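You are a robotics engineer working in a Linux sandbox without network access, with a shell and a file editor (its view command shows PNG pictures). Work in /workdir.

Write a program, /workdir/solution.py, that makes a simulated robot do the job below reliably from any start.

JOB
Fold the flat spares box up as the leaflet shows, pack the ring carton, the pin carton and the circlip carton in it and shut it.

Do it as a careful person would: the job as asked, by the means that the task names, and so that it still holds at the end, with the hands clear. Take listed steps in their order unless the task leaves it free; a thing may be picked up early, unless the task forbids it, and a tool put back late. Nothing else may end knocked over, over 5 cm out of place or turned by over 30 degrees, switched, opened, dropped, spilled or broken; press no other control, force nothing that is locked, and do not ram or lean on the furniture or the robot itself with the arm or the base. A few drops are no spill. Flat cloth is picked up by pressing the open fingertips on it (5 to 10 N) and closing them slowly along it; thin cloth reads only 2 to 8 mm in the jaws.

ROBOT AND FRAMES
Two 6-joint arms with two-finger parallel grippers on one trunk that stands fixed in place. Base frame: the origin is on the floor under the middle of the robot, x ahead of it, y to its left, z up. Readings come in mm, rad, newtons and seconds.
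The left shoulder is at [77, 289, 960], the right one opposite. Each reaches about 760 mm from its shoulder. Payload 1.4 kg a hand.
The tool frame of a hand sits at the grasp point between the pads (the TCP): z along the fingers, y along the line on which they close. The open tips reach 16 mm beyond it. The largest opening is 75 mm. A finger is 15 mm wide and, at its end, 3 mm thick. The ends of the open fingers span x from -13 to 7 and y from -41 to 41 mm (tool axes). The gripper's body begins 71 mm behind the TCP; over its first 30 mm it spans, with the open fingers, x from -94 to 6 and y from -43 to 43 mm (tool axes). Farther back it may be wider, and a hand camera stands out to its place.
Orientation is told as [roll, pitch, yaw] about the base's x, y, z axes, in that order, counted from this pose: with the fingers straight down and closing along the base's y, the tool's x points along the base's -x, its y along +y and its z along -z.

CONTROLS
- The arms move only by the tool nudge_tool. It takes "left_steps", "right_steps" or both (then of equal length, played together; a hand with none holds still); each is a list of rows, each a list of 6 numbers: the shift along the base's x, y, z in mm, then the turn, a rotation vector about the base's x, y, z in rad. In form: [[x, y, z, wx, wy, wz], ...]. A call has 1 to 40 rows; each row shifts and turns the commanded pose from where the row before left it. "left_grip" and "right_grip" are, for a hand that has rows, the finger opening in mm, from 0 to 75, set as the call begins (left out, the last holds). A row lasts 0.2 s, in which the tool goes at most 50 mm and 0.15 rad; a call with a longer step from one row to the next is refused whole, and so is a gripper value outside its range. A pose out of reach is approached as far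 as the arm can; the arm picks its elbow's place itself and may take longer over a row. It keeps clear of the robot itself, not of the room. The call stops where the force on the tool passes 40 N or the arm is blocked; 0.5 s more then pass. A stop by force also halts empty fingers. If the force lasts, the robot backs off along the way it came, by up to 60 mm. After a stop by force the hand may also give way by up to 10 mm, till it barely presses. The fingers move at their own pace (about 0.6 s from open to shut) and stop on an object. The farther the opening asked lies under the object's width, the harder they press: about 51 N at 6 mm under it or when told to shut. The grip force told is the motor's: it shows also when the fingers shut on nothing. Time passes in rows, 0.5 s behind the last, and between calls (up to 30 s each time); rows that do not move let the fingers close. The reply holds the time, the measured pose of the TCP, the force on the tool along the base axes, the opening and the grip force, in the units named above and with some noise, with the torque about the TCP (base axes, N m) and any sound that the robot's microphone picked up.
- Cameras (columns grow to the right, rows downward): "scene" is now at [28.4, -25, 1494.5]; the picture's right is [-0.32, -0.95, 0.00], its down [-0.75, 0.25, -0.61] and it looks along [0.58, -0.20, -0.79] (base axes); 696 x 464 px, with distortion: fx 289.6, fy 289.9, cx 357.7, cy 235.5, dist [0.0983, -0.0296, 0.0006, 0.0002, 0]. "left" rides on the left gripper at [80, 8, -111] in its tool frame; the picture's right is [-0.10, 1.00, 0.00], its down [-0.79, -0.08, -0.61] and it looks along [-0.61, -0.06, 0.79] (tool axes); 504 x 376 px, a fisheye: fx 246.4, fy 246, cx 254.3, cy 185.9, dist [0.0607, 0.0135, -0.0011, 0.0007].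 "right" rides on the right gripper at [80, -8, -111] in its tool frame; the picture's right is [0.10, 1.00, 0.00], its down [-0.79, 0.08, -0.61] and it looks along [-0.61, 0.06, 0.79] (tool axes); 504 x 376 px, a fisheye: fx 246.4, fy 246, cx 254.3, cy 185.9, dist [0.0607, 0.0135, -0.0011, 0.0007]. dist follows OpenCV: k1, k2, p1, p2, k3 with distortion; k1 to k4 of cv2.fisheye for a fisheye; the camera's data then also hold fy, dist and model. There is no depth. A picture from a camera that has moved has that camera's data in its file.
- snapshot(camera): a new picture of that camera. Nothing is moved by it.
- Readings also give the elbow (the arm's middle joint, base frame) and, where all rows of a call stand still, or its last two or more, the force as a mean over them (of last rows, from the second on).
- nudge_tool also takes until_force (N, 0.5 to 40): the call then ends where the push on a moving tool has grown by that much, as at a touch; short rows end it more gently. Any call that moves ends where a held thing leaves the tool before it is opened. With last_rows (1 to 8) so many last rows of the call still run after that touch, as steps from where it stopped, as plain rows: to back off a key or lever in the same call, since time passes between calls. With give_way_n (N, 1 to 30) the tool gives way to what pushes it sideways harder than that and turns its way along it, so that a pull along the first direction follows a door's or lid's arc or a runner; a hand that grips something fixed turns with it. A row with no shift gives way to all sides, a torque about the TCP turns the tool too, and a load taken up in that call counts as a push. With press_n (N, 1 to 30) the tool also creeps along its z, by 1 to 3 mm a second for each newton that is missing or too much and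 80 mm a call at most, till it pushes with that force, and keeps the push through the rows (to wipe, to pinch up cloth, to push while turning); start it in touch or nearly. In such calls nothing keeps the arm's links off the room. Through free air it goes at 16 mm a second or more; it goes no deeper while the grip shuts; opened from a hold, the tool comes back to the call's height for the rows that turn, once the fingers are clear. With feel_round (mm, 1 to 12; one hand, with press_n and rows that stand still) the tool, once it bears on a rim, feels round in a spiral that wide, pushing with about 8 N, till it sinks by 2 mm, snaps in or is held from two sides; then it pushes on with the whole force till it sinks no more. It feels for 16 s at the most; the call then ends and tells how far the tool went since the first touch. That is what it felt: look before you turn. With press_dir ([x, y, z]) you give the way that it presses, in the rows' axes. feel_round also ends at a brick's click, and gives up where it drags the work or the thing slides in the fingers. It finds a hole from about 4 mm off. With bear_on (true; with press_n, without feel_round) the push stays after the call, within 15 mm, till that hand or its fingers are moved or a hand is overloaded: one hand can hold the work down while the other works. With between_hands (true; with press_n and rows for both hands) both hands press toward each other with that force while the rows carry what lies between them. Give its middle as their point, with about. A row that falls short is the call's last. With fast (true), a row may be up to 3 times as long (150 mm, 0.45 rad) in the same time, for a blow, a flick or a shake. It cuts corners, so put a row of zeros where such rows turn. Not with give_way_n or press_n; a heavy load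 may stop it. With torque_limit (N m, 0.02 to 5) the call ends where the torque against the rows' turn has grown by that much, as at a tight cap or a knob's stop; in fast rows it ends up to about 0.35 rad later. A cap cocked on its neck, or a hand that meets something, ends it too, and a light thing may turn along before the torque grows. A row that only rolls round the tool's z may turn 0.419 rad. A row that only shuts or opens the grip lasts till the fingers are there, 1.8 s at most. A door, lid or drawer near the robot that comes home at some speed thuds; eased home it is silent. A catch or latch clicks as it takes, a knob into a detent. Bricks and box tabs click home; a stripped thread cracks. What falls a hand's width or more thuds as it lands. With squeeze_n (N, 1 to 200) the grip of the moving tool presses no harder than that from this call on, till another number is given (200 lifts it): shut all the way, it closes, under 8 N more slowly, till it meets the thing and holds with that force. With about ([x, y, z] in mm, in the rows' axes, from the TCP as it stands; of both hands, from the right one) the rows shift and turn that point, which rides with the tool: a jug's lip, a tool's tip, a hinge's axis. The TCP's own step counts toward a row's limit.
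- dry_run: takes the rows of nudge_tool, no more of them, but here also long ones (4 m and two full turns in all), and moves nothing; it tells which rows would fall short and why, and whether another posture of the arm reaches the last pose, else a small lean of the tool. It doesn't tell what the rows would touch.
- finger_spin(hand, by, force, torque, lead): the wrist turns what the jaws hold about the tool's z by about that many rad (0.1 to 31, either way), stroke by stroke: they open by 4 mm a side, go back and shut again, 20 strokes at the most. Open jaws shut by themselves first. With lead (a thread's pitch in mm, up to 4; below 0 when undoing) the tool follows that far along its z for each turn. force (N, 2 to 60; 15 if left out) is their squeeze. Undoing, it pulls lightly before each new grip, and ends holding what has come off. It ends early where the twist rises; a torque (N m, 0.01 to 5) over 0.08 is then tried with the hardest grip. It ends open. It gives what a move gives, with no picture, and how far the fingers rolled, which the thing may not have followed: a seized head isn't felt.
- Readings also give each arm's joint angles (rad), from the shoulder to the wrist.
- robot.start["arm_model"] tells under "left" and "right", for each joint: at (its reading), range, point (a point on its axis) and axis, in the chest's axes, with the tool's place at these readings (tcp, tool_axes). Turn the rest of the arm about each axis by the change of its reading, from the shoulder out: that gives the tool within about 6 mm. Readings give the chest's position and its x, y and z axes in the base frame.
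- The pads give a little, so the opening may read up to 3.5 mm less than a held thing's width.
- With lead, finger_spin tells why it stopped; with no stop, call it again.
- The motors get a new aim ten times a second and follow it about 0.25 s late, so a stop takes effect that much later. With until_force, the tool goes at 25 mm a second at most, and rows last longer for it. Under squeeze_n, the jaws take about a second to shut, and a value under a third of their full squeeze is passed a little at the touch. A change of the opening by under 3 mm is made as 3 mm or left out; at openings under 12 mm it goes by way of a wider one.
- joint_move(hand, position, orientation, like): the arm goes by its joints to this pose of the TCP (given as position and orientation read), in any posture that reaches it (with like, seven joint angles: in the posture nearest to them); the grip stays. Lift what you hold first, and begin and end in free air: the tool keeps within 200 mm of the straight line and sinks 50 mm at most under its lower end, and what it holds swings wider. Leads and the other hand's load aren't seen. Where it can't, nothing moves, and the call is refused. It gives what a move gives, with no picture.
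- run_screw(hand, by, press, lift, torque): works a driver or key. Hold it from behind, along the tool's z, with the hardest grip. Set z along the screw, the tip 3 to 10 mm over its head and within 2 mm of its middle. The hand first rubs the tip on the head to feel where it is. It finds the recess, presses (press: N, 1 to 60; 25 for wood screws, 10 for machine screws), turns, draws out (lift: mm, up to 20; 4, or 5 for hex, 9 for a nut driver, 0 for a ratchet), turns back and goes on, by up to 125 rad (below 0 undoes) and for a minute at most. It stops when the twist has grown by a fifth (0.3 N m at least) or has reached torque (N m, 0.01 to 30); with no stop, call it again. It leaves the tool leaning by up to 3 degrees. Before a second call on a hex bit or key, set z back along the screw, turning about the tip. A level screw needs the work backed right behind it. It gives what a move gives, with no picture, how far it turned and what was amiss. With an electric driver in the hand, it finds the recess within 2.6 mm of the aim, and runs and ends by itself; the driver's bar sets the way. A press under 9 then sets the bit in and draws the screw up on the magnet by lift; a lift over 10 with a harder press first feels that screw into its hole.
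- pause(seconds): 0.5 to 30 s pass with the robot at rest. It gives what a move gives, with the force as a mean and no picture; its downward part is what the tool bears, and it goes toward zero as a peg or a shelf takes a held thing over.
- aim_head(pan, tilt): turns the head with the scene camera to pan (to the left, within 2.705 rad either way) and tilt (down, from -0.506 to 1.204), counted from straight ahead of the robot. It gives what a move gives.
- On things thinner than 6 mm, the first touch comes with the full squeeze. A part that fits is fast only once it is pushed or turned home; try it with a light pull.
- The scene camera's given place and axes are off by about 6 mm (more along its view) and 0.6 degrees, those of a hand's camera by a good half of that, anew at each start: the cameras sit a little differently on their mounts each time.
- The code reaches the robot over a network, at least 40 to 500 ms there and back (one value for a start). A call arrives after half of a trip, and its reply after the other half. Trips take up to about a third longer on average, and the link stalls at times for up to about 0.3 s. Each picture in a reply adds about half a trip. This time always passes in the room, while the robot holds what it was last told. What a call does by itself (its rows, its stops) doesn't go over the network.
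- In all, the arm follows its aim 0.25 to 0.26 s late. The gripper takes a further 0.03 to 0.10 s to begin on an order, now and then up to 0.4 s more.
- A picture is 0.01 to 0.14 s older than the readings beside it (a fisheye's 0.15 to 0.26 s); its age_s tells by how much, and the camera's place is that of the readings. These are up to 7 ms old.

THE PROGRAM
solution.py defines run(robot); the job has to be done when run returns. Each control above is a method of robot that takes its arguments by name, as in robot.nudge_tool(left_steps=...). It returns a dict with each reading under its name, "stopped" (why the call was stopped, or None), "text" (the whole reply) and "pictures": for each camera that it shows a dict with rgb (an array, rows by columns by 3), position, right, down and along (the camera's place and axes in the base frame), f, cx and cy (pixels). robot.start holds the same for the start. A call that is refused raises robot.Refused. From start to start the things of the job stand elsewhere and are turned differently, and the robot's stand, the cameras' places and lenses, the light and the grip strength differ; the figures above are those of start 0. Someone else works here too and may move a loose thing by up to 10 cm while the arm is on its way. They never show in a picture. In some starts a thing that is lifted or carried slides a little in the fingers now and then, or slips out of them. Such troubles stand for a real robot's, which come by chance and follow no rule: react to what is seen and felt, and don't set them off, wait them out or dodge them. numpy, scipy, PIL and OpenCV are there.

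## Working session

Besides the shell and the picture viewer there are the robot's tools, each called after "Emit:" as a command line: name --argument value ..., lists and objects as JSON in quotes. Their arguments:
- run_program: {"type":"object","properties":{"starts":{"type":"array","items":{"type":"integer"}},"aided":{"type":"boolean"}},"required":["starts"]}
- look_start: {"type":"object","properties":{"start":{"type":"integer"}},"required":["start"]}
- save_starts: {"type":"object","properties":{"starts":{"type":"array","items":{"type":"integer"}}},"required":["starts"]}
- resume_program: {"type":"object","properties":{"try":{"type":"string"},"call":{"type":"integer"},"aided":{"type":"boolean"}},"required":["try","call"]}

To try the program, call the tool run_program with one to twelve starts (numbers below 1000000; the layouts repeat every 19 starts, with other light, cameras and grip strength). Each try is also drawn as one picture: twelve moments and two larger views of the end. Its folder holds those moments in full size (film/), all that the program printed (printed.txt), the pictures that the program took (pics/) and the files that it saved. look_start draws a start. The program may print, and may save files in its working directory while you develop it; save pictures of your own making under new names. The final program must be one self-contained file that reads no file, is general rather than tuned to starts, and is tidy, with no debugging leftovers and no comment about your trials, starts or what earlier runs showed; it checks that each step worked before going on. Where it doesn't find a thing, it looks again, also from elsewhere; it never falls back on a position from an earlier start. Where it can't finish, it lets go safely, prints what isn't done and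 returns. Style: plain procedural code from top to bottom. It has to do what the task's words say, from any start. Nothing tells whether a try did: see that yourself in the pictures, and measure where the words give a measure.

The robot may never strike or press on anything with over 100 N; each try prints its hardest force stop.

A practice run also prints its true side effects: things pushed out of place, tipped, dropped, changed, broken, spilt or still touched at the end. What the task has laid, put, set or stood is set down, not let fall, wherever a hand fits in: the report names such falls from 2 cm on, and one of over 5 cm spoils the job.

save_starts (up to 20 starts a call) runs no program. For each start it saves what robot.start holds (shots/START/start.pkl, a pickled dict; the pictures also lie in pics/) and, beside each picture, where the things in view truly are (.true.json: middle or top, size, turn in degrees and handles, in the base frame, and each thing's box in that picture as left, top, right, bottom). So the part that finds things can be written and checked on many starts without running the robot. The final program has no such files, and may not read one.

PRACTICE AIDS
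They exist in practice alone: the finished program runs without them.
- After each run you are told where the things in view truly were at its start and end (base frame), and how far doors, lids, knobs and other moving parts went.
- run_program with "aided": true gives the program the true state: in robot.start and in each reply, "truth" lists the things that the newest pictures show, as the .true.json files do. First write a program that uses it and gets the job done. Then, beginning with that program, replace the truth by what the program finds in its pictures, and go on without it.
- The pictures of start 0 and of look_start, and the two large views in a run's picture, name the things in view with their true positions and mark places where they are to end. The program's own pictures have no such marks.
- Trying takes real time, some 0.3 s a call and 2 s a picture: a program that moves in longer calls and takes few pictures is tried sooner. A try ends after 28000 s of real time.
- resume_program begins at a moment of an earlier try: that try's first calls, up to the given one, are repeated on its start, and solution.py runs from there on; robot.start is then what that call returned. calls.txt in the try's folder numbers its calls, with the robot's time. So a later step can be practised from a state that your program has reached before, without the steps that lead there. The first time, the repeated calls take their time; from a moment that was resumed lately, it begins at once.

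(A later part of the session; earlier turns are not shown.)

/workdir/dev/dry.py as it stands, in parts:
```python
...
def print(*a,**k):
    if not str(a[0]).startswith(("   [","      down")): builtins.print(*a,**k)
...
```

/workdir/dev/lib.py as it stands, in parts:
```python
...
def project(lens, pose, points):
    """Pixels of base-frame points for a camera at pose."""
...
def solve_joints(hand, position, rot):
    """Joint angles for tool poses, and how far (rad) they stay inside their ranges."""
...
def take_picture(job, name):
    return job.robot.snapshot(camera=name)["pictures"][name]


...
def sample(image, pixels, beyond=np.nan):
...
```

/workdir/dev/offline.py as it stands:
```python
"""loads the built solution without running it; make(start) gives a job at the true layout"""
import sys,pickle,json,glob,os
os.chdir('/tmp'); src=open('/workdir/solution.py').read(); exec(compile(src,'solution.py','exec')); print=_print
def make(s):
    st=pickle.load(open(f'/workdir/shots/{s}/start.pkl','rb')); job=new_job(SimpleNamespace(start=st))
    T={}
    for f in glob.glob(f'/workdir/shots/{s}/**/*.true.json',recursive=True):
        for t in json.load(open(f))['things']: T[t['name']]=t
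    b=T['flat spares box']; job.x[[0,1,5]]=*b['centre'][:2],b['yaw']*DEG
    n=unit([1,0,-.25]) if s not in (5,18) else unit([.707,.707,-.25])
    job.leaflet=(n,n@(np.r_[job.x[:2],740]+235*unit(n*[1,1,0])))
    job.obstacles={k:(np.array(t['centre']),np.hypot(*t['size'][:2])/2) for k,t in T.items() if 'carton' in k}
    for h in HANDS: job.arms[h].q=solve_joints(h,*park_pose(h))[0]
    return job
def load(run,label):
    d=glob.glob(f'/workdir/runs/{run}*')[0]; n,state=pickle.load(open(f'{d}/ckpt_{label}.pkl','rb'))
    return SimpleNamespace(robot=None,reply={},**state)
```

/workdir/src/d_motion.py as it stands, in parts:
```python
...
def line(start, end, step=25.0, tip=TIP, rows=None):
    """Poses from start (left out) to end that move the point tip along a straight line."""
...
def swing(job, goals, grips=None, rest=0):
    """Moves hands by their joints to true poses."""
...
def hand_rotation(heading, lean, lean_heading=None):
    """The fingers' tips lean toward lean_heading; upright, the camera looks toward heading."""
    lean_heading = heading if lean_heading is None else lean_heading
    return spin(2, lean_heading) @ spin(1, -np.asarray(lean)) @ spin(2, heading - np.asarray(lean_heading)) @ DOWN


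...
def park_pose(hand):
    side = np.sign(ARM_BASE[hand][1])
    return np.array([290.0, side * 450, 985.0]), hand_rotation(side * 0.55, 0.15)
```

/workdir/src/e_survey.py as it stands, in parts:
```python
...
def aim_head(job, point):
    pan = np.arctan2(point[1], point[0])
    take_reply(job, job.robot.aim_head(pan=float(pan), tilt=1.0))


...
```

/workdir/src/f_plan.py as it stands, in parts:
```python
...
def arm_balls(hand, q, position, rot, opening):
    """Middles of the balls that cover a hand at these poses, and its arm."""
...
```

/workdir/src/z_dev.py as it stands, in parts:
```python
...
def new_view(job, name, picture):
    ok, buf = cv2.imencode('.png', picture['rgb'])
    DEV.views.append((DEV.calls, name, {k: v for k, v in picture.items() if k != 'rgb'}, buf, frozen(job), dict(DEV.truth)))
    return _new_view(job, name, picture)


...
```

View /workdir/pics/m.png

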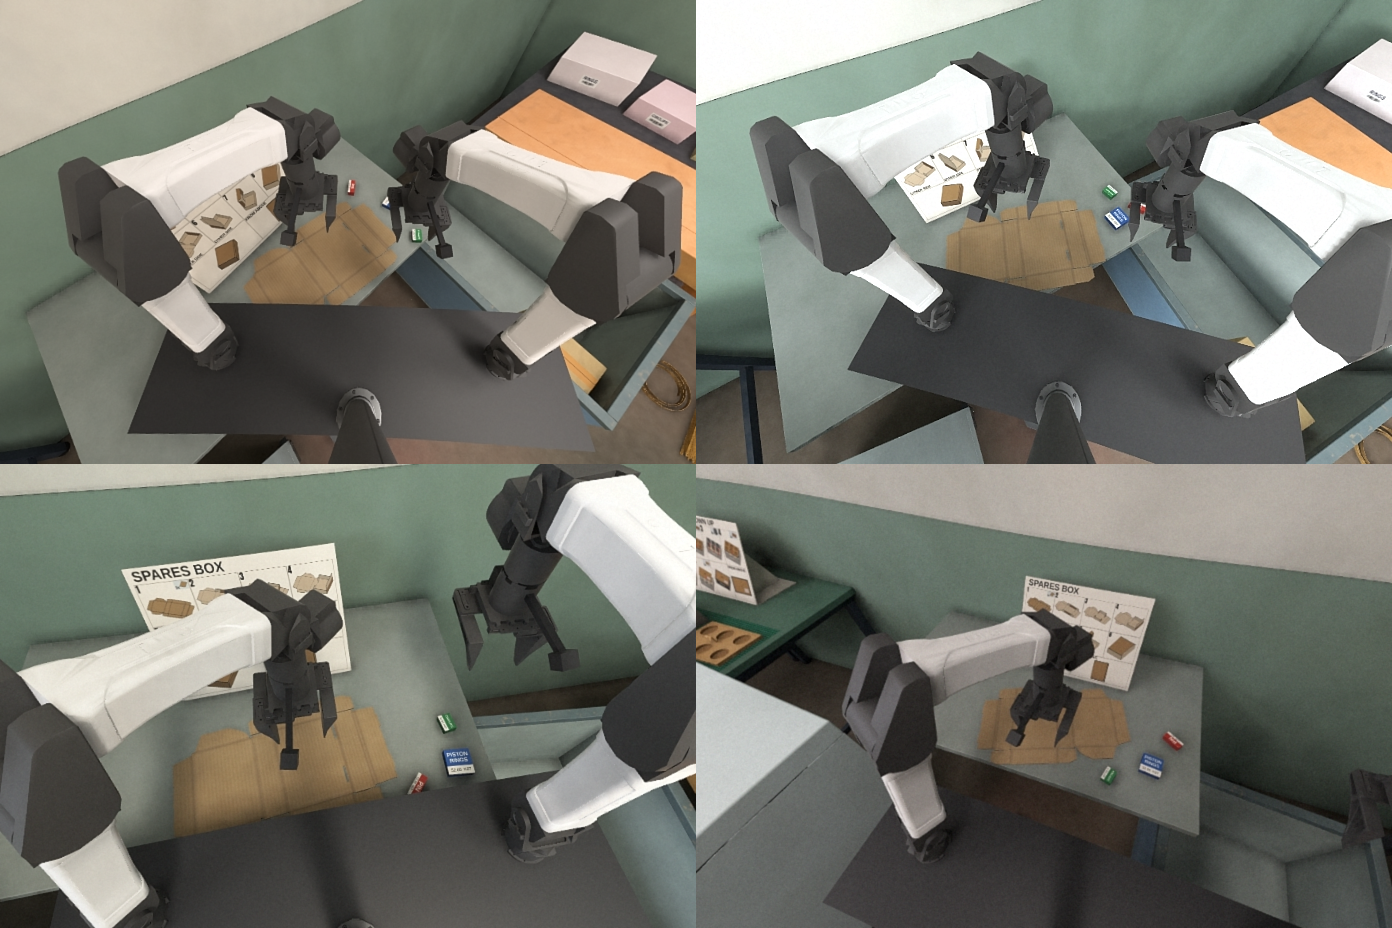

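```bash
cd /workdir && python3 - <<'E'
s=open('src/d_motion.py').read()
s=s.replace("return np.array([290.0, side * 450, 985.0]), hand_rotation(side * 0.55, 0.15)","return np.array([330.0, side * 430, 1045.0]), hand_rotation(side * 0.45, 0.4)")
open('src/d_motion.py','w').write(s)
E
cat > dev/a1.py <<'E'
def heads(job):
    swing(job, {hand: park_pose(hand) for hand in HANDS}, {hand: 75 for hand in HANDS})
    for pan in (0.25, -0.3):
        aim_head(job, [1, np.tan(pan)]); new_view(job, 'scene', take_picture(job, 'scene'))
DEV_STEPS=[('heads',heads)]
E
./build.py a1; python3 - <<'E'
exec(open('/workdir/dev/offline.py').read())
for h in HANDS: q,r=solve_joints(h,*park_pose(h)); print(q*100,r*100,arm_balls(h,q,*park_pose(h),75)[:,2].min())
E
```

```text
[ 44.9  -7.  164.  117.1   0.1   0.1] 36.47769204153608 1031.8579520510366
[-44.9  -7.  164.  117.1  -0.1  -0.1] 36.47769204153608 1031.8579520510366
```

Emit:
run_program --starts '[3,5,7,8,12,14,18]' --aided true

```text
start 3: the program ran to its end; ended at 6 s after 5 calls; force stops 0; side effects: none; picture: runs/072_start3/film.png
truly, at the start (base frame, mm): flat spares box middle [465.0, 247.0, 741.0], turned -160.0 degrees; ring carton middle [431.0, -119.0, 749.0], turned -96.0 degrees; flat spares box inside top [466.0, 245.0, 743.0], turned -160.0 degrees; pin carton middle [531.0, -169.0, 750.0], turned 56.0 degrees; circlip carton middle [362.0, -14.0, 749.0], turned 164.0 degrees; flat spares box right side middle [352.0, 205.0, 741.0], turned to 0.0 degrees (shut 90.0, open 0.0); flat spares box right back ear middle [385.0, 116.0, 741.0], turned to 0.0 degrees (shut 90.0, open 0.0); flat spares box right front ear middle [318.0, 297.0, 741.0], turned to -0.0 degrees (shut 90.0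, open 0.0); flat spares box right lid wing middle [427.0, 31.0, 741.0], turned to 0.0 degrees (shut 90.0, open 0.0); flat spares box back wall middle [498.0, 157.0, 741.0], turned to -0.0 degrees (shut 90.0, open 0.0); flat spares box front wall middle [432.0, 337.0, 741.0], turned to -0.0 degrees (shut 90.0, open 0.0); flat spares box wall top middle [422.0, 363.0, 741.0], turned to -0.0 degrees (shut 90.0, open 0.0); flat spares box lid middle [530.0, 72.0, 741.0], turned to 0.0 degrees (shut 90.0, open 0.0); flat spares box inner wall middle [413.0, 388.0, 741.0], turned to 0.0 degrees (shut 90.0, open 0.0); flat spares box left side middle [578.0, 289.0, 741.0], turned to 0.0 degrees (shut 90.0, open 0.0); flat spares box lid flap middle [560.0, -8.0, 741.0], turned to 0.0 degrees (shut 90.0, open 0.0)
truly, at the end (base frame, mm): flat spares box middle [465.0, 247.0, 741.0], turned -160.0 degrees; ring carton middle [431.0, -119.0, 749.0], turned -96.0 degrees; flat spares box inside top [466.0, 245.0, 743.0], turned -160.0 degrees; pin carton middle [531.0, -169.0, 750.0], turned 56.0 degrees; circlip carton middle [362.0, -14.0, 749.0], turned 164.0 degrees; flat spares box inner wall middle [413.0, 388.0, 741.0], turned to 0.0 degrees (shut 90.0, open 0.0); flat spares box wall top middle [422.0, 363.0, 741.0], turned to -0.0 degrees (shut 90.0, open 0.0); flat spares box right front ear middle [318.0, 297.0, 741.0], turned to -0.0 degrees (shut 90.0, open 0.0); flat spares box front wall middle [432.0, 337.0, 741.0], turned to -0.0 degrees (shut 90.0, open 0.0); flat spares box right side middle [352.0, 205.0, 741.0], turned to 0.0 degrees (shut 90.0, open 0.0); flat spares box left front ear middle [544.0, 380.0, 741.0], turned to -0.0 degrees (shut 90.0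, open 0.0); flat spares box left side middle [578.0, 289.0, 741.0], turned to 0.0 degrees (shut 90.0, open 0.0); flat spares box right back ear middle [385.0, 116.0, 741.0], turned to 0.0 degrees (shut 90.0, open 0.0); flat spares box back wall middle [498.0, 157.0, 741.0], turned to -0.0 degrees (shut 90.0, open 0.0)
truly, parts that move: flat spares box right side turns from 90 (shut) to 0 (open) degrees: 0 at the start, 0 to 0 on the way, 0 at the end; flat spares box right back ear turns from 90 (shut) to 0 (open) degrees: 0 at the start, 0 to 0 on the way, 0 at the end; flat spares box right front ear turns from 90 (shut) to 0 (open) degrees: -0 at the start, -0 to -0 on the way, -0 at the end; flat spares box right lid wing turns from 90 (shut) to 0 (open) degrees: 0 at the start, 0 to 0 on the way, 0 at the end; flat spares box back wall turns from 90 (shut) to 0 (open) degrees: -0 at the start, -0 to -0 on the way, -0 at the end; flat spares box front wall turns from 90 (shut) to 0 (open) degrees: -0 at the start, -0 to -0 on the way, -0 at the end; flat spares box wall top turns from 90 (shut) to 0 (open) degrees: -0 at the start, -0 to -0 on the way, -0 at the end; flat spares box lid turns from 90 (shut) to 0 (open) degrees: 0 at the start, 0 to 0 on the way, 0 at the end

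start 5: the program ran to its end; ended at 7 s after 5 calls; force stops 0; side effects: none; picture: runs/072_start5/film.png
truly, at the start (base frame, mm): flat spares box middle [367.0, 73.0, 741.0], turned 40.0 degrees; ring carton middle [548.0, -103.0, 749.0], turned 148.0 degrees; flat spares box inside top [366.0, 74.0, 743.0], turned 40.0 degrees; pin carton middle [608.0, 44.0, 750.0], turned 177.0 degrees; circlip carton middle [419.0, -175.0, 749.0], turned 180.0 degrees; flat spares box left front ear middle [338.0, -79.0, 741.0], turned to -0.0 degrees (shut 90.0, open 0.0); flat spares box back wall middle [306.0, 146.0, 741.0], turned to -0.0 degrees (shut 90.0, open 0.0); flat spares box left side middle [275.0, -5.0, 741.0], turned to 0.0 degrees (shut 90.0, open 0.0); flat spares box left back ear middle [214.0, 68.0, 741.0], turned to 0.0 degrees (shut 90.0, open 0.0); flat spares box lid middle [247.0, 215.0, 741.0], turned to 0.0 degrees (shut 90.0, open 0.0); flat spares box front wall middle [429.0, 0.0, 741.0], turned to -0.0 degrees (shut 90.0, open 0.0); flat spares box wall top middle [447.0, -21.0, 741.0], turned to -0.0 degrees (shut 90.0, open 0.0); flat spares box right back ear middle [398.0, 223.0, 741.0], turned to 0.0 degrees (shut 90.0, open 0.0); flat spares box inner wall middle [464.0, -42.0, 741.0], turned to 0.0 degrees (shut 90.0, open 0.0); flat spares box left lid wing middle [161.0, 147.0, 741.0], turned to 0.0 degrees (shut 90.0, open 0.0); flat spares box right side middle [460.0, 151.0, 741.0], turned to 0.0 degrees (shut 90.0, open 0.0)
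truly, at the end (base frame, mm): flat spares box middle [367.0, 73.0, 741.0], turned 40.0 degrees; ring carton middle [548.0, -103.0, 749.0], turned 148.0 degrees; flat spares box inside top [366.0, 74.0, 743.0], turned 40.0 degrees; pin carton middle [608.0, 44.0, 750.0], turned 177.0 degrees; circlip carton middle [419.0, -175.0, 749.0], turned 180.0 degrees; leaflet middle [443.0, 395.0, 873.0], turned -34.0 degrees; flat spares box right lid wing middle [330.0, 289.0, 741.0], turned to 0.0 degrees (shut 90.0, open 0.0); flat spares box lid flap middle [192.0, 281.0, 741.0], turned to 0.0 degrees (shut 90.0, open 0.0); flat spares box right back ear middle [398.0, 223.0, 741.0], turned to 0.0 degrees (shut 90.0, open 0.0); flat spares box lid middle [247.0, 215.0, 741.0], turned to 0.0 degrees (shut 90.0, open 0.0); flat spares box back wall middle [306.0, 146.0, 741.0], turned to -0.0 degrees (shut 90.0, open 0.0); flat spares box right side middle [460.0, 151.0, 741.0], turned to 0.0 degrees (shut 90.0, open 0.0); flat spares box left lid wing middle [161.0, 147.0, 741.0], turned to 0.0 degrees (shut 90.0, open 0.0)
truly, parts that move: flat spares box left front ear turns from 90 (shut) to 0 (open) degrees: -0 at the start, -0 to -0 on the way, -0 at the end; flat spares box back wall turns from 90 (shut) to 0 (open) degrees: -0 at the start, -0 to -0 on the way, -0 at the end; flat spares box left side turns from 90 (shut) to 0 (open) degrees: 0 at the start, 0 to 0 on the way, 0 at the end; flat spares box left back ear turns from 90 (shut) to 0 (open) degrees: 0 at the start, 0 to 0 on the way, 0 at the end; flat spares box lid turns from 90 (shut) to 0 (open) degrees: 0 at the start, 0 to 0 on the way, 0 at the end; flat spares box front wall turns from 90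 (shut) to 0 (open) degrees: -0 at the start, -0 to -0 on the way, -0 at the end; flat spares box wall top turns from 90 (shut) to 0 (open) degrees: -0 at the start, -0 to -0 on the way, -0 at the end; flat spares box right back ear turns from 90 (shut) to 0 (open) degrees: 0 at the start, 0 to 0 on the way, 0 at the end

start 7: the program ran to its end; ended at 7 s after 5 calls; force stops 0; side effects: none; picture: runs/072_start7/film.png
truly, at the start (base frame, mm): flat spares box middle [509.0, 208.0, 741.0], turned 13.0 degrees; ring carton middle [574.0, -42.0, 749.0], turned 146.0 degrees; flat spares box inside top [509.0, 209.0, 743.0], turned 13.0 degrees; pin carton middle [499.0, -83.0, 750.0], turned 90.0 degrees; circlip carton middle [517.0, -164.0, 749.0], turned 143.0 degrees; flat spares box left side middle [392.0, 181.0, 741.0], turned to 0.0 degrees (shut 90.0, open 0.0); flat spares box left front ear middle [414.0, 86.0, 741.0], turned to -0.0 degrees (shut 90.0, open 0.0); flat spares box left back ear middle [371.0, 274.0, 741.0], turned to 0.0 degrees (shut 90.0, open 0.0); flat spares box front wall middle [531.0, 114.0, 741.0], turned to -0.0 degrees (shut 90.0, open 0.0); flat spares box back wall middle [488.0, 301.0, 741.0], turned to -0.0 degrees (shut 90.0, open 0.0); flat spares box wall top middle [537.0, 88.0, 741.0], turned to -0.0 degrees (shut 90.0, open 0.0); flat spares box left lid wing middle [360.0, 368.0, 741.0], turned to 0.0 degrees (shut 90.0, open 0.0); flat spares box inner wall middle [543.0, 62.0, 741.0], turned to 0.0 degrees (shut 90.0, open 0.0); flat spares box lid middle [468.0, 389.0, 741.0], turned to 0.0 degrees (shut 90.0, open 0.0); flat spares box right side middle [627.0, 235.0, 741.0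], turned to 0.0 degrees (shut 90.0, open 0.0); flat spares box right front ear middle [649.0, 140.0, 741.0], turned to -0.0 degrees (shut 90.0, open 0.0)
truly, at the end (base frame, mm): flat spares box middle [509.0, 208.0, 741.0], turned 13.0 degrees; ring carton middle [574.0, -42.0, 749.0], turned 146.0 degrees; flat spares box inside top [509.0, 209.0, 743.0], turned 13.0 degrees; pin carton middle [499.0, -83.0, 750.0], turned 90.0 degrees; circlip carton middle [517.0, -164.0, 749.0], turned 143.0 degrees; flat spares box left lid wing middle [360.0, 368.0, 741.0], turned to 0.0 degrees (shut 90.0, open 0.0); flat spares box lid flap middle [448.0, 473.0, 741.0], turned to 0.0 degrees (shut 90.0, open 0.0); flat spares box lid middle [468.0, 389.0, 741.0], turned to 0.0 degrees (shut 90.0, open 0.0); flat spares box left back ear middle [371.0, 274.0, 741.0], turned to 0.0 degrees (shut 90.0, open 0.0); flat spares box back wall middle [488.0, 301.0, 741.0], turned to -0.0 degrees (shut 90.0, open 0.0); flat spares box right lid wing middle [574.0, 417.0, 741.0], turned to 0.0 degrees (shut 90.0, open 0.0); flat spares box left side middle [392.0, 181.0, 741.0], turned to 0.0 degrees (shut 90.0, open 0.0); flat spares box right back ear middle [605.0, 328.0, 741.0], turned to 0.0 degrees (shut 90.0, open 0.0)
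truly, parts that move: flat spares box left side turns from 90 (shut) to 0 (open) degrees: 0 at the start, 0 to 0 on the way, 0 at the end; flat spares box left front ear turns from 90 (shut) to 0 (open) degrees: -0 at the start, -0 to -0 on the way, -0 at the end; flat spares box left back ear turns from 90 (shut) to 0 (open) degrees: 0 at the start, 0 to 0 on the way, 0 at the end; flat spares box front wall turns from 90 (shut) to 0 (open) degrees: -0 at the start, -0 to -0 on the way, -0 at the end; flat spares box back wall turns from 90 (shut) to 0 (open) degrees: -0 at the start, -0 to -0 on the way, -0 at the end; flat spares box wall top turns from 90 (shut) to 0 (open) degrees: -0 at the start, -0 to -0 on the way, -0 at the end; flat spares box left lid wing turns from 90 (shut) to 0 (open) degrees: 0 at the start, 0 to 0 on the way, 0 at the end; flat spares box inner wall turns from 90 (shut) to 0 (open) degrees: 0 at the start, 0 to 0 on the way, 0 at the end

start 8: the program ran to its end; ended at 6 s after 5 calls; force stops 0; side effects: none; picture: runs/072_start8/film.png
truly, at the start (base frame, mm): flat spares box middle [317.0, 106.0, 741.0], turned -22.0 degrees; ring carton middle [224.0, -187.0, 749.0], turned -103.0 degrees; flat spares box inside top [318.0, 108.0, 743.0], turned -22.0 degrees; pin carton middle [206.0, -80.0, 750.0], turned -97.0 degrees; circlip carton middle [395.0, -174.0, 749.0], turned -171.0 degrees; flat spares box front wall middle [282.0, 17.0, 741.0], turned to -0.0 degrees (shut 90.0, open 0.0); flat spares box right front ear middle [394.0, -28.0, 741.0], turned to -0.0 degrees (shut 90.0, open 0.0); flat spares box left side middle [205.0, 151.0, 741.0], turned to 0.0 degrees (shut 90.0, open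 0.0); flat spares box inner wall middle [262.0, -33.0, 741.0], turned to -0.0 degrees (shut 90.0, open 0.0); flat spares box wall top middle [272.0, -8.0, 741.0], turned to -0.0 degrees (shut 90.0, open 0.0); flat spares box left front ear middle [170.0, 60.0, 741.0], turned to -0.0 degrees (shut 90.0, open 0.0); flat spares box back wall middle [353.0, 195.0, 741.0], turned to -0.0 degrees (shut 90.0, open 0.0); flat spares box left back ear middle [240.0, 239.0, 741.0], turned to 0.0 degrees (shut 90.0, open 0.0); flat spares box right side middle [430.0, 62.0, 741.0], turned to 0.0 degrees (shut 90.0, open 0.0); flat spares box right back ear middle [464.0, 151.0, 741.0], turned to 0.0 degrees (shut 90.0, open 0.0); flat spares box lid middle [386.0, 280.0, 741.0], turned to -0.0 degrees (shut 90.0, open 0.0)
truly, at the end (base frame, mm): flat spares box middle [317.0, 106.0, 741.0], turned -22.0 degrees; ring carton middle [224.0, -187.0, 749.0], turned -103.0 degrees; flat spares box inside top [318.0, 108.0, 743.0], turned -22.0 degrees; pin carton middle [206.0, -80.0, 750.0], turned -97.0 degrees; circlip carton middle [395.0, -174.0, 749.0], turned -171.0 degrees; flat spares box lid flap middle [417.0, 360.0, 741.0], turned to 0.0 degrees (shut 90.0, open 0.0); flat spares box left lid wing middle [285.0, 323.0, 741.0], turned to 0.0 degrees (shut 90.0, open 0.0); flat spares box lid middle [386.0, 280.0, 741.0], turned to -0.0 degrees (shut 90.0, open 0.0); flat spares box left back ear middle [240.0, 239.0, 741.0], turned to 0.0 degrees (shut 90.0, open 0.0); flat spares box back wall middle [353.0, 195.0, 741.0], turned to -0.0 degrees (shut 90.0, open 0.0); flat spares box right lid wing middle [489.0, 242.0, 741.0], turned to 0.0 degrees (shut 90.0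, open 0.0); flat spares box left side middle [205.0, 151.0, 741.0], turned to 0.0 degrees (shut 90.0, open 0.0); flat spares box right back ear middle [464.0, 151.0, 741.0], turned to 0.0 degrees (shut 90.0, open 0.0); leaflet middle [634.0, 200.0, 873.0], turned -90.0 degrees
truly, parts that move: flat spares box front wall turns from 90 (shut) to 0 (open) degrees: -0 at the start, -0 to -0 on the way, -0 at the end; flat spares box right front ear turns from 90 (shut) to 0 (open) degrees: -0 at the start, -0 to -0 on the way, -0 at the end; flat spares box left side turns from 90 (shut) to 0 (open) degrees: 0 at the start, 0 to 0 on the way, 0 at the end; flat spares box inner wall turns from 90 (shut) to 0 (open) degrees: -0 at the start, -0 to -0 on the way, -0 at the end; flat spares box wall top turns from 90 (shut) to 0 (open) degrees: -0 at the start, -0 to -0 on the way, -0 at the end; flat spares box left front ear turns from 90 (shut) to 0 (open) degrees: -0 at the start, -0 to -0 on the way, -0 at the end; flat spares box back wall turns from 90 (shut) to 0 (open) degrees: -0 at the start, -0 to -0 on the way, -0 at the end; flat spares box left back ear turns from 90 (shut) to 0 (open) degrees: 0 at the start, 0 to 0 on the way, 0 at the end

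start 12: the program ran to its end; ended at 7 s after 5 calls; force stops 0; side effects: none; picture: runs/072_start12/film.png
truly, at the start (base frame, mm): flat spares box middle [449.0, 51.0, 741.0], turned -15.0 degrees; ring carton middle [368.0, -212.0, 749.0], turned -168.0 degrees; flat spares box inside top [449.0, 53.0, 743.0], turned -15.0 degrees; pin carton middle [533.0, -213.0, 750.0], turned 163.0 degrees; circlip carton middle [604.0, -146.0, 749.0], turned 81.0 degrees; flat spares box left side middle [333.0, 83.0, 741.0], turned to 0.0 degrees (shut 90.0, open 0.0); flat spares box left back ear middle [358.0, 175.0, 741.0], turned to 0.0 degrees (shut 90.0, open 0.0); flat spares box left front ear middle [307.0, -11.0, 741.0], turned to -0.0 degrees (shut 90.0, open 0.0); flat spares box back wall middle [474.0, 143.0, 741.0], turned to -0.0 degrees (shut 90.0, open 0.0); flat spares box inner wall middle [409.0, -94.0, 741.0], turned to 0.0 degrees (shut 90.0, open 0.0); flat spares box front wall middle [423.0, -41.0, 741.0], turned to -0.0 degrees (shut 90.0, open 0.0); flat spares box left lid wing middle [393.0, 263.0, 741.0], turned to 0.0 degrees (shut 90.0, open 0.0); flat spares box wall top middle [416.0, -68.0, 741.0], turned to -0.0 degrees (shut 90.0, open 0.0); flat spares box lid middle [499.0, 231.0, 741.0], turned to 0.0 degrees (shut 90.0, open 0.0); flat spares box right side middle [565.0, 19.0, 741.0], turned to 0.0 degrees (shut 90.0, open 0.0); flat spares box right back ear middle [590.0, 111.0, 741.0], turned to 0.0 degrees (shut 90.0, open 0.0)
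truly, at the end (base frame, mm): flat spares box middle [449.0, 51.0, 741.0], turned -15.0 degrees; ring carton middle [368.0, -212.0, 749.0], turned -168.0 degrees; flat spares box inside top [449.0, 53.0, 743.0], turned -15.0 degrees; pin carton middle [533.0, -213.0, 750.0], turned 163.0 degrees; circlip carton middle [604.0, -146.0, 749.0], turned 81.0 degrees; flat spares box left lid wing middle [393.0, 263.0, 741.0], turned to 0.0 degrees (shut 90.0, open 0.0); flat spares box lid flap middle [522.0, 313.0, 741.0], turned to 0.0 degrees (shut 90.0, open 0.0); flat spares box left back ear middle [358.0, 175.0, 741.0], turned to 0.0 degrees (shut 90.0, open 0.0); flat spares box lid middle [499.0, 231.0, 741.0], turned to 0.0 degrees (shut 90.0, open 0.0); flat spares box back wall middle [474.0, 143.0, 741.0], turned to -0.0 degrees (shut 90.0, open 0.0)
truly, parts that move: flat spares box left side turns from 90 (shut) to 0 (open) degrees: 0 at the start, 0 to 0 on the way, 0 at the end; flat spares box left back ear turns from 90 (shut) to 0 (open) degrees: 0 at the start, 0 to 0 on the way, 0 at the end; flat spares box left front ear turns from 90 (shut) to 0 (open) degrees: -0 at the start, -0 to -0 on the way, -0 at the end; flat spares box back wall turns from 90 (shut) to 0 (open) degrees: -0 at the start, -0 to -0 on the way, -0 at the end; flat spares box inner wall turns from 90 (shut) to 0 (open) degrees: 0 at the start, 0 to 0 on the way, 0 at the end; flat spares box front wall turns from 90 (shut) to 0 (open) degrees: -0 at the start, -0 to -0 on the way, -0 at the end; flat spares box left lid wing turns from 90 (shut) to 0 (open) degrees: 0 at the start, 0 to 0 on the way, 0 at the end; flat spares box wall top turns from 90 (shut) to 0 (open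) degrees: -0 at the start, -0 to -0 on the way, -0 at the end

start 14: the program ran to its end; ended at 8 s after 5 calls; force stops 0; side effects: none; picture: runs/072_start14/film.png
truly, at the start (base frame, mm): flat spares box middle [301.0, 43.0, 741.0], turned 7.0 degrees; ring carton middle [238.0, -277.0, 749.0], turned -94.0 degrees; flat spares box inside top [301.0, 45.0, 743.0], turned 7.0 degrees; pin carton middle [200.0, -173.0, 750.0], turned 138.0 degrees; circlip carton middle [333.0, -280.0, 749.0], turned -172.0 degrees; flat spares box left side middle [181.0, 29.0, 741.0], turned to 0.0 degrees (shut 90.0, open 0.0); flat spares box back wall middle [290.0, 138.0, 741.0], turned to -0.0 degrees (shut 90.0, open 0.0); flat spares box front wall middle [312.0, -52.0, 741.0], turned to -0.0 degrees (shut 90.0, open 0.0); flat spares box wall top middle [315.0, -79.0, 741.0], turned to -0.0 degrees (shut 90.0, open 0.0); flat spares box left back ear middle [170.0, 124.0, 741.0], turned to 0.0 degrees (shut 90.0, open 0.0); flat spares box left front ear middle [192.0, -68.0, 741.0], turned to -0.0 degrees (shut 90.0, open 0.0); flat spares box right side middle [421.0, 57.0, 741.0], turned to 0.0 degrees (shut 90.0, open 0.0); flat spares box inner wall middle [318.0, -106.0, 741.0], turned to -0.0 degrees (shut 90.0, open 0.0); flat spares box right back ear middle [410.0, 151.0, 741.0], turned to 0.0 degrees (shut 90.0, open 0.0); flat spares box right front ear middle [432.0, -40.0, 741.0], turned to -0.0 degrees (shut 90.0, open 0.0); flat spares box lid middle [280.0, 228.0, 741.0], turned to -0.0 degrees (shut 90.0, open 0.0)
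truly, at the end (base frame, mm): flat spares box middle [301.0, 43.0, 741.0], turned 7.0 degrees; ring carton middle [238.0, -277.0, 749.0], turned -94.0 degrees; flat spares box inside top [301.0, 45.0, 743.0], turned 7.0 degrees; pin carton middle [200.0, -173.0, 750.0], turned 138.0 degrees; circlip carton middle [333.0, -280.0, 749.0], turned -172.0 degrees; flat spares box lid flap middle [270.0, 314.0, 741.0], turned to 0.0 degrees (shut 90.0, open 0.0); flat spares box right lid wing middle [389.0, 244.0, 741.0], turned to 0.0 degrees (shut 90.0, open 0.0); flat spares box lid middle [280.0, 228.0, 741.0], turned to -0.0 degrees (shut 90.0, open 0.0); flat spares box left lid wing middle [170.0, 218.0, 741.0], turned to 0.0 degrees (shut 90.0, open 0.0); flat spares box right back ear middle [410.0, 151.0, 741.0], turned to 0.0 degrees (shut 90.0, open 0.0); flat spares box back wall middle [290.0, 138.0, 741.0], turned to -0.0 degrees (shut 90.0, open 0.0); flat spares box inner wall middle [318.0, -106.0, 741.0], turned to -0.0 degrees (shut 90.0, open 0.0)
truly, parts that move: flat spares box left side turns from 90 (shut) to 0 (open) degrees: 0 at the start, 0 to 0 on the way, 0 at the end; flat spares box back wall turns from 90 (shut) to 0 (open) degrees: -0 at the start, -0 to -0 on the way, -0 at the end; flat spares box front wall turns from 90 (shut) to 0 (open) degrees: -0 at the start, -0 to -0 on the way, -0 at the end; flat spares box wall top turns from 90 (shut) to 0 (open) degrees: -0 at the start, -0 to -0 on the way, -0 at the end; flat spares box left back ear turns from 90 (shut) to 0 (open) degrees: 0 at the start, 0 to 0 on the way, 0 at the end; flat spares box left front ear turns from 90 (shut) to 0 (open) degrees: -0 at the start,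 -0 to -0 on the way, -0 at the end; flat spares box right side turns from 90 (shut) to 0 (open) degrees: 0 at the start, 0 to 0 on the way, 0 at the end; flat spares box inner wall turns from 90 (shut) to 0 (open) degrees: -0 at the start, -0 to -0 on the way, -0 at the end

start 18: the program ran to its end; ended at 6 s after 5 calls; force stops 0; side effects: none; picture: runs/072_start18/film.png
truly, at the start (base frame, mm): flat spares box middle [338.0, 138.0, 741.0], turned 24.0 degrees; ring carton middle [473.0, -67.0, 749.0], turned -132.0 degrees; flat spares box inside top [338.0, 140.0, 743.0], turned 24.0 degrees; pin carton middle [530.0, -124.0, 750.0], turned 74.0 degrees; circlip carton middle [567.0, -29.0, 749.0], turned 55.0 degrees; flat spares box left front ear middle [267.0, 1.0, 741.0], turned to -0.0 degrees (shut 90.0, open 0.0); flat spares box inner wall middle [399.0, 1.0, 741.0], turned to -0.0 degrees (shut 90.0, open 0.0); flat spares box back wall middle [300.0, 226.0, 741.0], turned to -0.0 degrees (shut 90.0, open 0.0); flat spares box wall top middle [388.0, 26.0, 741.0], turned to -0.0 degrees (shut 90.0, open 0.0); flat spares box left back ear middle [190.0, 177.0, 741.0], turned to 0.0 degrees (shut 90.0, open 0.0); flat spares box front wall middle [377.0, 51.0, 741.0], turned to -0.0 degrees (shut 90.0, open 0.0); flat spares box left side middle [228.0, 90.0, 741.0], turned to 0.0 degrees (shut 90.0, open 0.0); flat spares box lid middle [264.0, 309.0, 741.0], turned to -0.0 degrees (shut 90.0, open 0.0); flat spares box left lid wing middle [162.0, 267.0, 741.0], turned to 0.0 degrees (shut 90.0, open 0.0); flat spares box right back ear middle [410.0, 274.0, 741.0], turned to 0.0 degrees (shut 90.0, open 0.0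); flat spares box right side middle [449.0, 187.0, 741.0], turned to 0.0 degrees (shut 90.0, open 0.0)
truly, at the end (base frame, mm): flat spares box middle [338.0, 138.0, 741.0], turned 24.0 degrees; ring carton middle [473.0, -67.0, 749.0], turned -132.0 degrees; flat spares box inside top [338.0, 140.0, 743.0], turned 24.0 degrees; pin carton middle [530.0, -124.0, 750.0], turned 74.0 degrees; circlip carton middle [567.0, -29.0, 749.0], turned 55.0 degrees; leaflet middle [532.0, 430.0, 873.0], turned -46.0 degrees; flat spares box right lid wing middle [363.0, 356.0, 741.0], turned to 0.0 degrees (shut 90.0, open 0.0); flat spares box lid flap middle [229.0, 388.0, 741.0], turned to 0.0 degrees (shut 90.0, open 0.0); flat spares box lid middle [264.0, 309.0, 741.0], turned to -0.0 degrees (shut 90.0, open 0.0); flat spares box right back ear middle [410.0, 274.0, 741.0], turned to 0.0 degrees (shut 90.0, open 0.0); flat spares box back wall middle [300.0, 226.0, 741.0], turned to -0.0 degrees (shut 90.0, open 0.0); flat spares box left lid wing middle [162.0, 267.0, 741.0], turned to 0.0 degrees (shut 90.0, open 0.0); flat spares box right side middle [449.0, 187.0, 741.0], turned to 0.0 degrees (shut 90.0, open 0.0); flat spares box left back ear middle [190.0, 177.0, 741.0], turned to 0.0 degrees (shut 90.0, open 0.0)
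truly, parts that move: flat spares box left front ear turns from 90 (shut) to 0 (open) degrees: -0 at the start, -0 to -0 on the way, -0 at the end; flat spares box inner wall turns from 90 (shut) to 0 (open) degrees: -0 at the start, -0 to -0 on the way, -0 at the end; flat spares box back wall turns from 90 (shut) to 0 (open) degrees: -0 at the start, -0 to -0 on the way, -0 at the end; flat spares box wall top turns from 90 (shut) to 0 (open) degrees: -0 at the start, -0 to -0 on the way, -0 at the end; flat spares box left back ear turns from 90 (shut) to 0 (open) degrees: 0 at the start, 0 to 0 on the way, 0 at the end; flat spares box front wall turns from 90 (shut) to 0 (open) degrees: -0 at the start, -0 to -0 on the way, -0 at the end; flat spares box left side turns from 90 (shut) to 0 (open) degrees: 0 at the start, 0 to 0 on the way, 0 at the end; flat spares box lid turns from 90 (shut) to 0 (open) degrees: -0 at the start, -0 to -0 on the way, -0 at the end
```

```bash
cd /workdir && cat >> dev/offline.py <<'E'
def views_of(run):
    d=glob.glob(f'/workdir/runs/{run}*')[0]; log,views=pickle.load(open(d+'/log.pkl','rb')); out=[]
    for c,name,pic,buf,state,truth in views:
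        out.append(SimpleNamespace(call=c,name=name,pic=dict(pic,rgb=cv2.imdecode(buf,1)),job=SimpleNamespace(robot=None,reply={},**state),truth=truth))
    return log,out
E
python3 - <<'E'
exec(open('/workdir/dev/offline.py').read())
tiles=[]
for s in (3,5,7,8,12,14,18):
    log,vs=views_of(f'072_start{s}')
    for v in vs:
        if 'leaflet' in v.truth: print(s,v.truth['leaflet'])
    v=vs[0]; view=_new_view(v.job,'scene',v.pic)
    x,y=np.meshgrid(1000-3.0*np.arange(300),750-3.0*np.arange(380),indexing='ij')
    im=sample(v.pic['rgb'],project(v.pic,view.camera,np.stack([x,y,0*x+740],-1)),0).copy()
    for X in range(200,1000,100): cv2.line(im,(0,int((1000-X)/3)),(8,int((1000-X)/3)),(255,255,0),1)
    cv2.putText(im,str(s),(10,18),0,.6,(255,255,0),2); tiles.append(im)
tiles.append(cv2.resize(v.pic['rgb'],(380,300)))
cv2.imwrite('/workdir/pics/m.png',np.vstack([np.hstack(tiles[:4]),np.hstack(tiles[4:])])[...,::-1])
E
```

```text
5 {'name': 'leaflet', 'centre': [443.0, 395.0, 873.0], 'size': [420.0, 193.0, 265.0], 'yaw': -34.0, 'tilt': 0, 'foot_top_z': [740.0, 1005.0]}
5 {'name': 'leaflet', 'centre': [443.0, 395.0, 873.0], 'size': [420.0, 193.0, 265.0], 'yaw': -34.0, 'tilt': 0, 'foot_top_z': [740.0, 1005.0]}
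8 {'name': 'leaflet', 'centre': [634.0, 200.0, 873.0], 'size': [420.0, 193.0, 265.0], 'yaw': -90.0, 'tilt': 0, 'foot_top_z': [740.0, 1005.0]}
8 {'name': 'leaflet', 'centre': [634.0, 200.0, 873.0], 'size': [420.0, 193.0, 265.0], 'yaw': -90.0, 'tilt': 0, 'foot_top_z': [740.0, 1005.0]}
18 {'name': 'leaflet', 'centre': [532.0, 430.0, 873.0], 'size': [420.0, 193.0, 265.0], 'yaw': -46.0, 'tilt': 0, 'foot_top_z': [740.0, 1005.0]}
18 {'name': 'leaflet', 'centre': [532.0, 430.0, 873.0], 'size': [420.0, 193.0, 265.0], 'yaw': -46.0, 'tilt': 0, 'foot_top_z': [740.0, 1005.0]}
```

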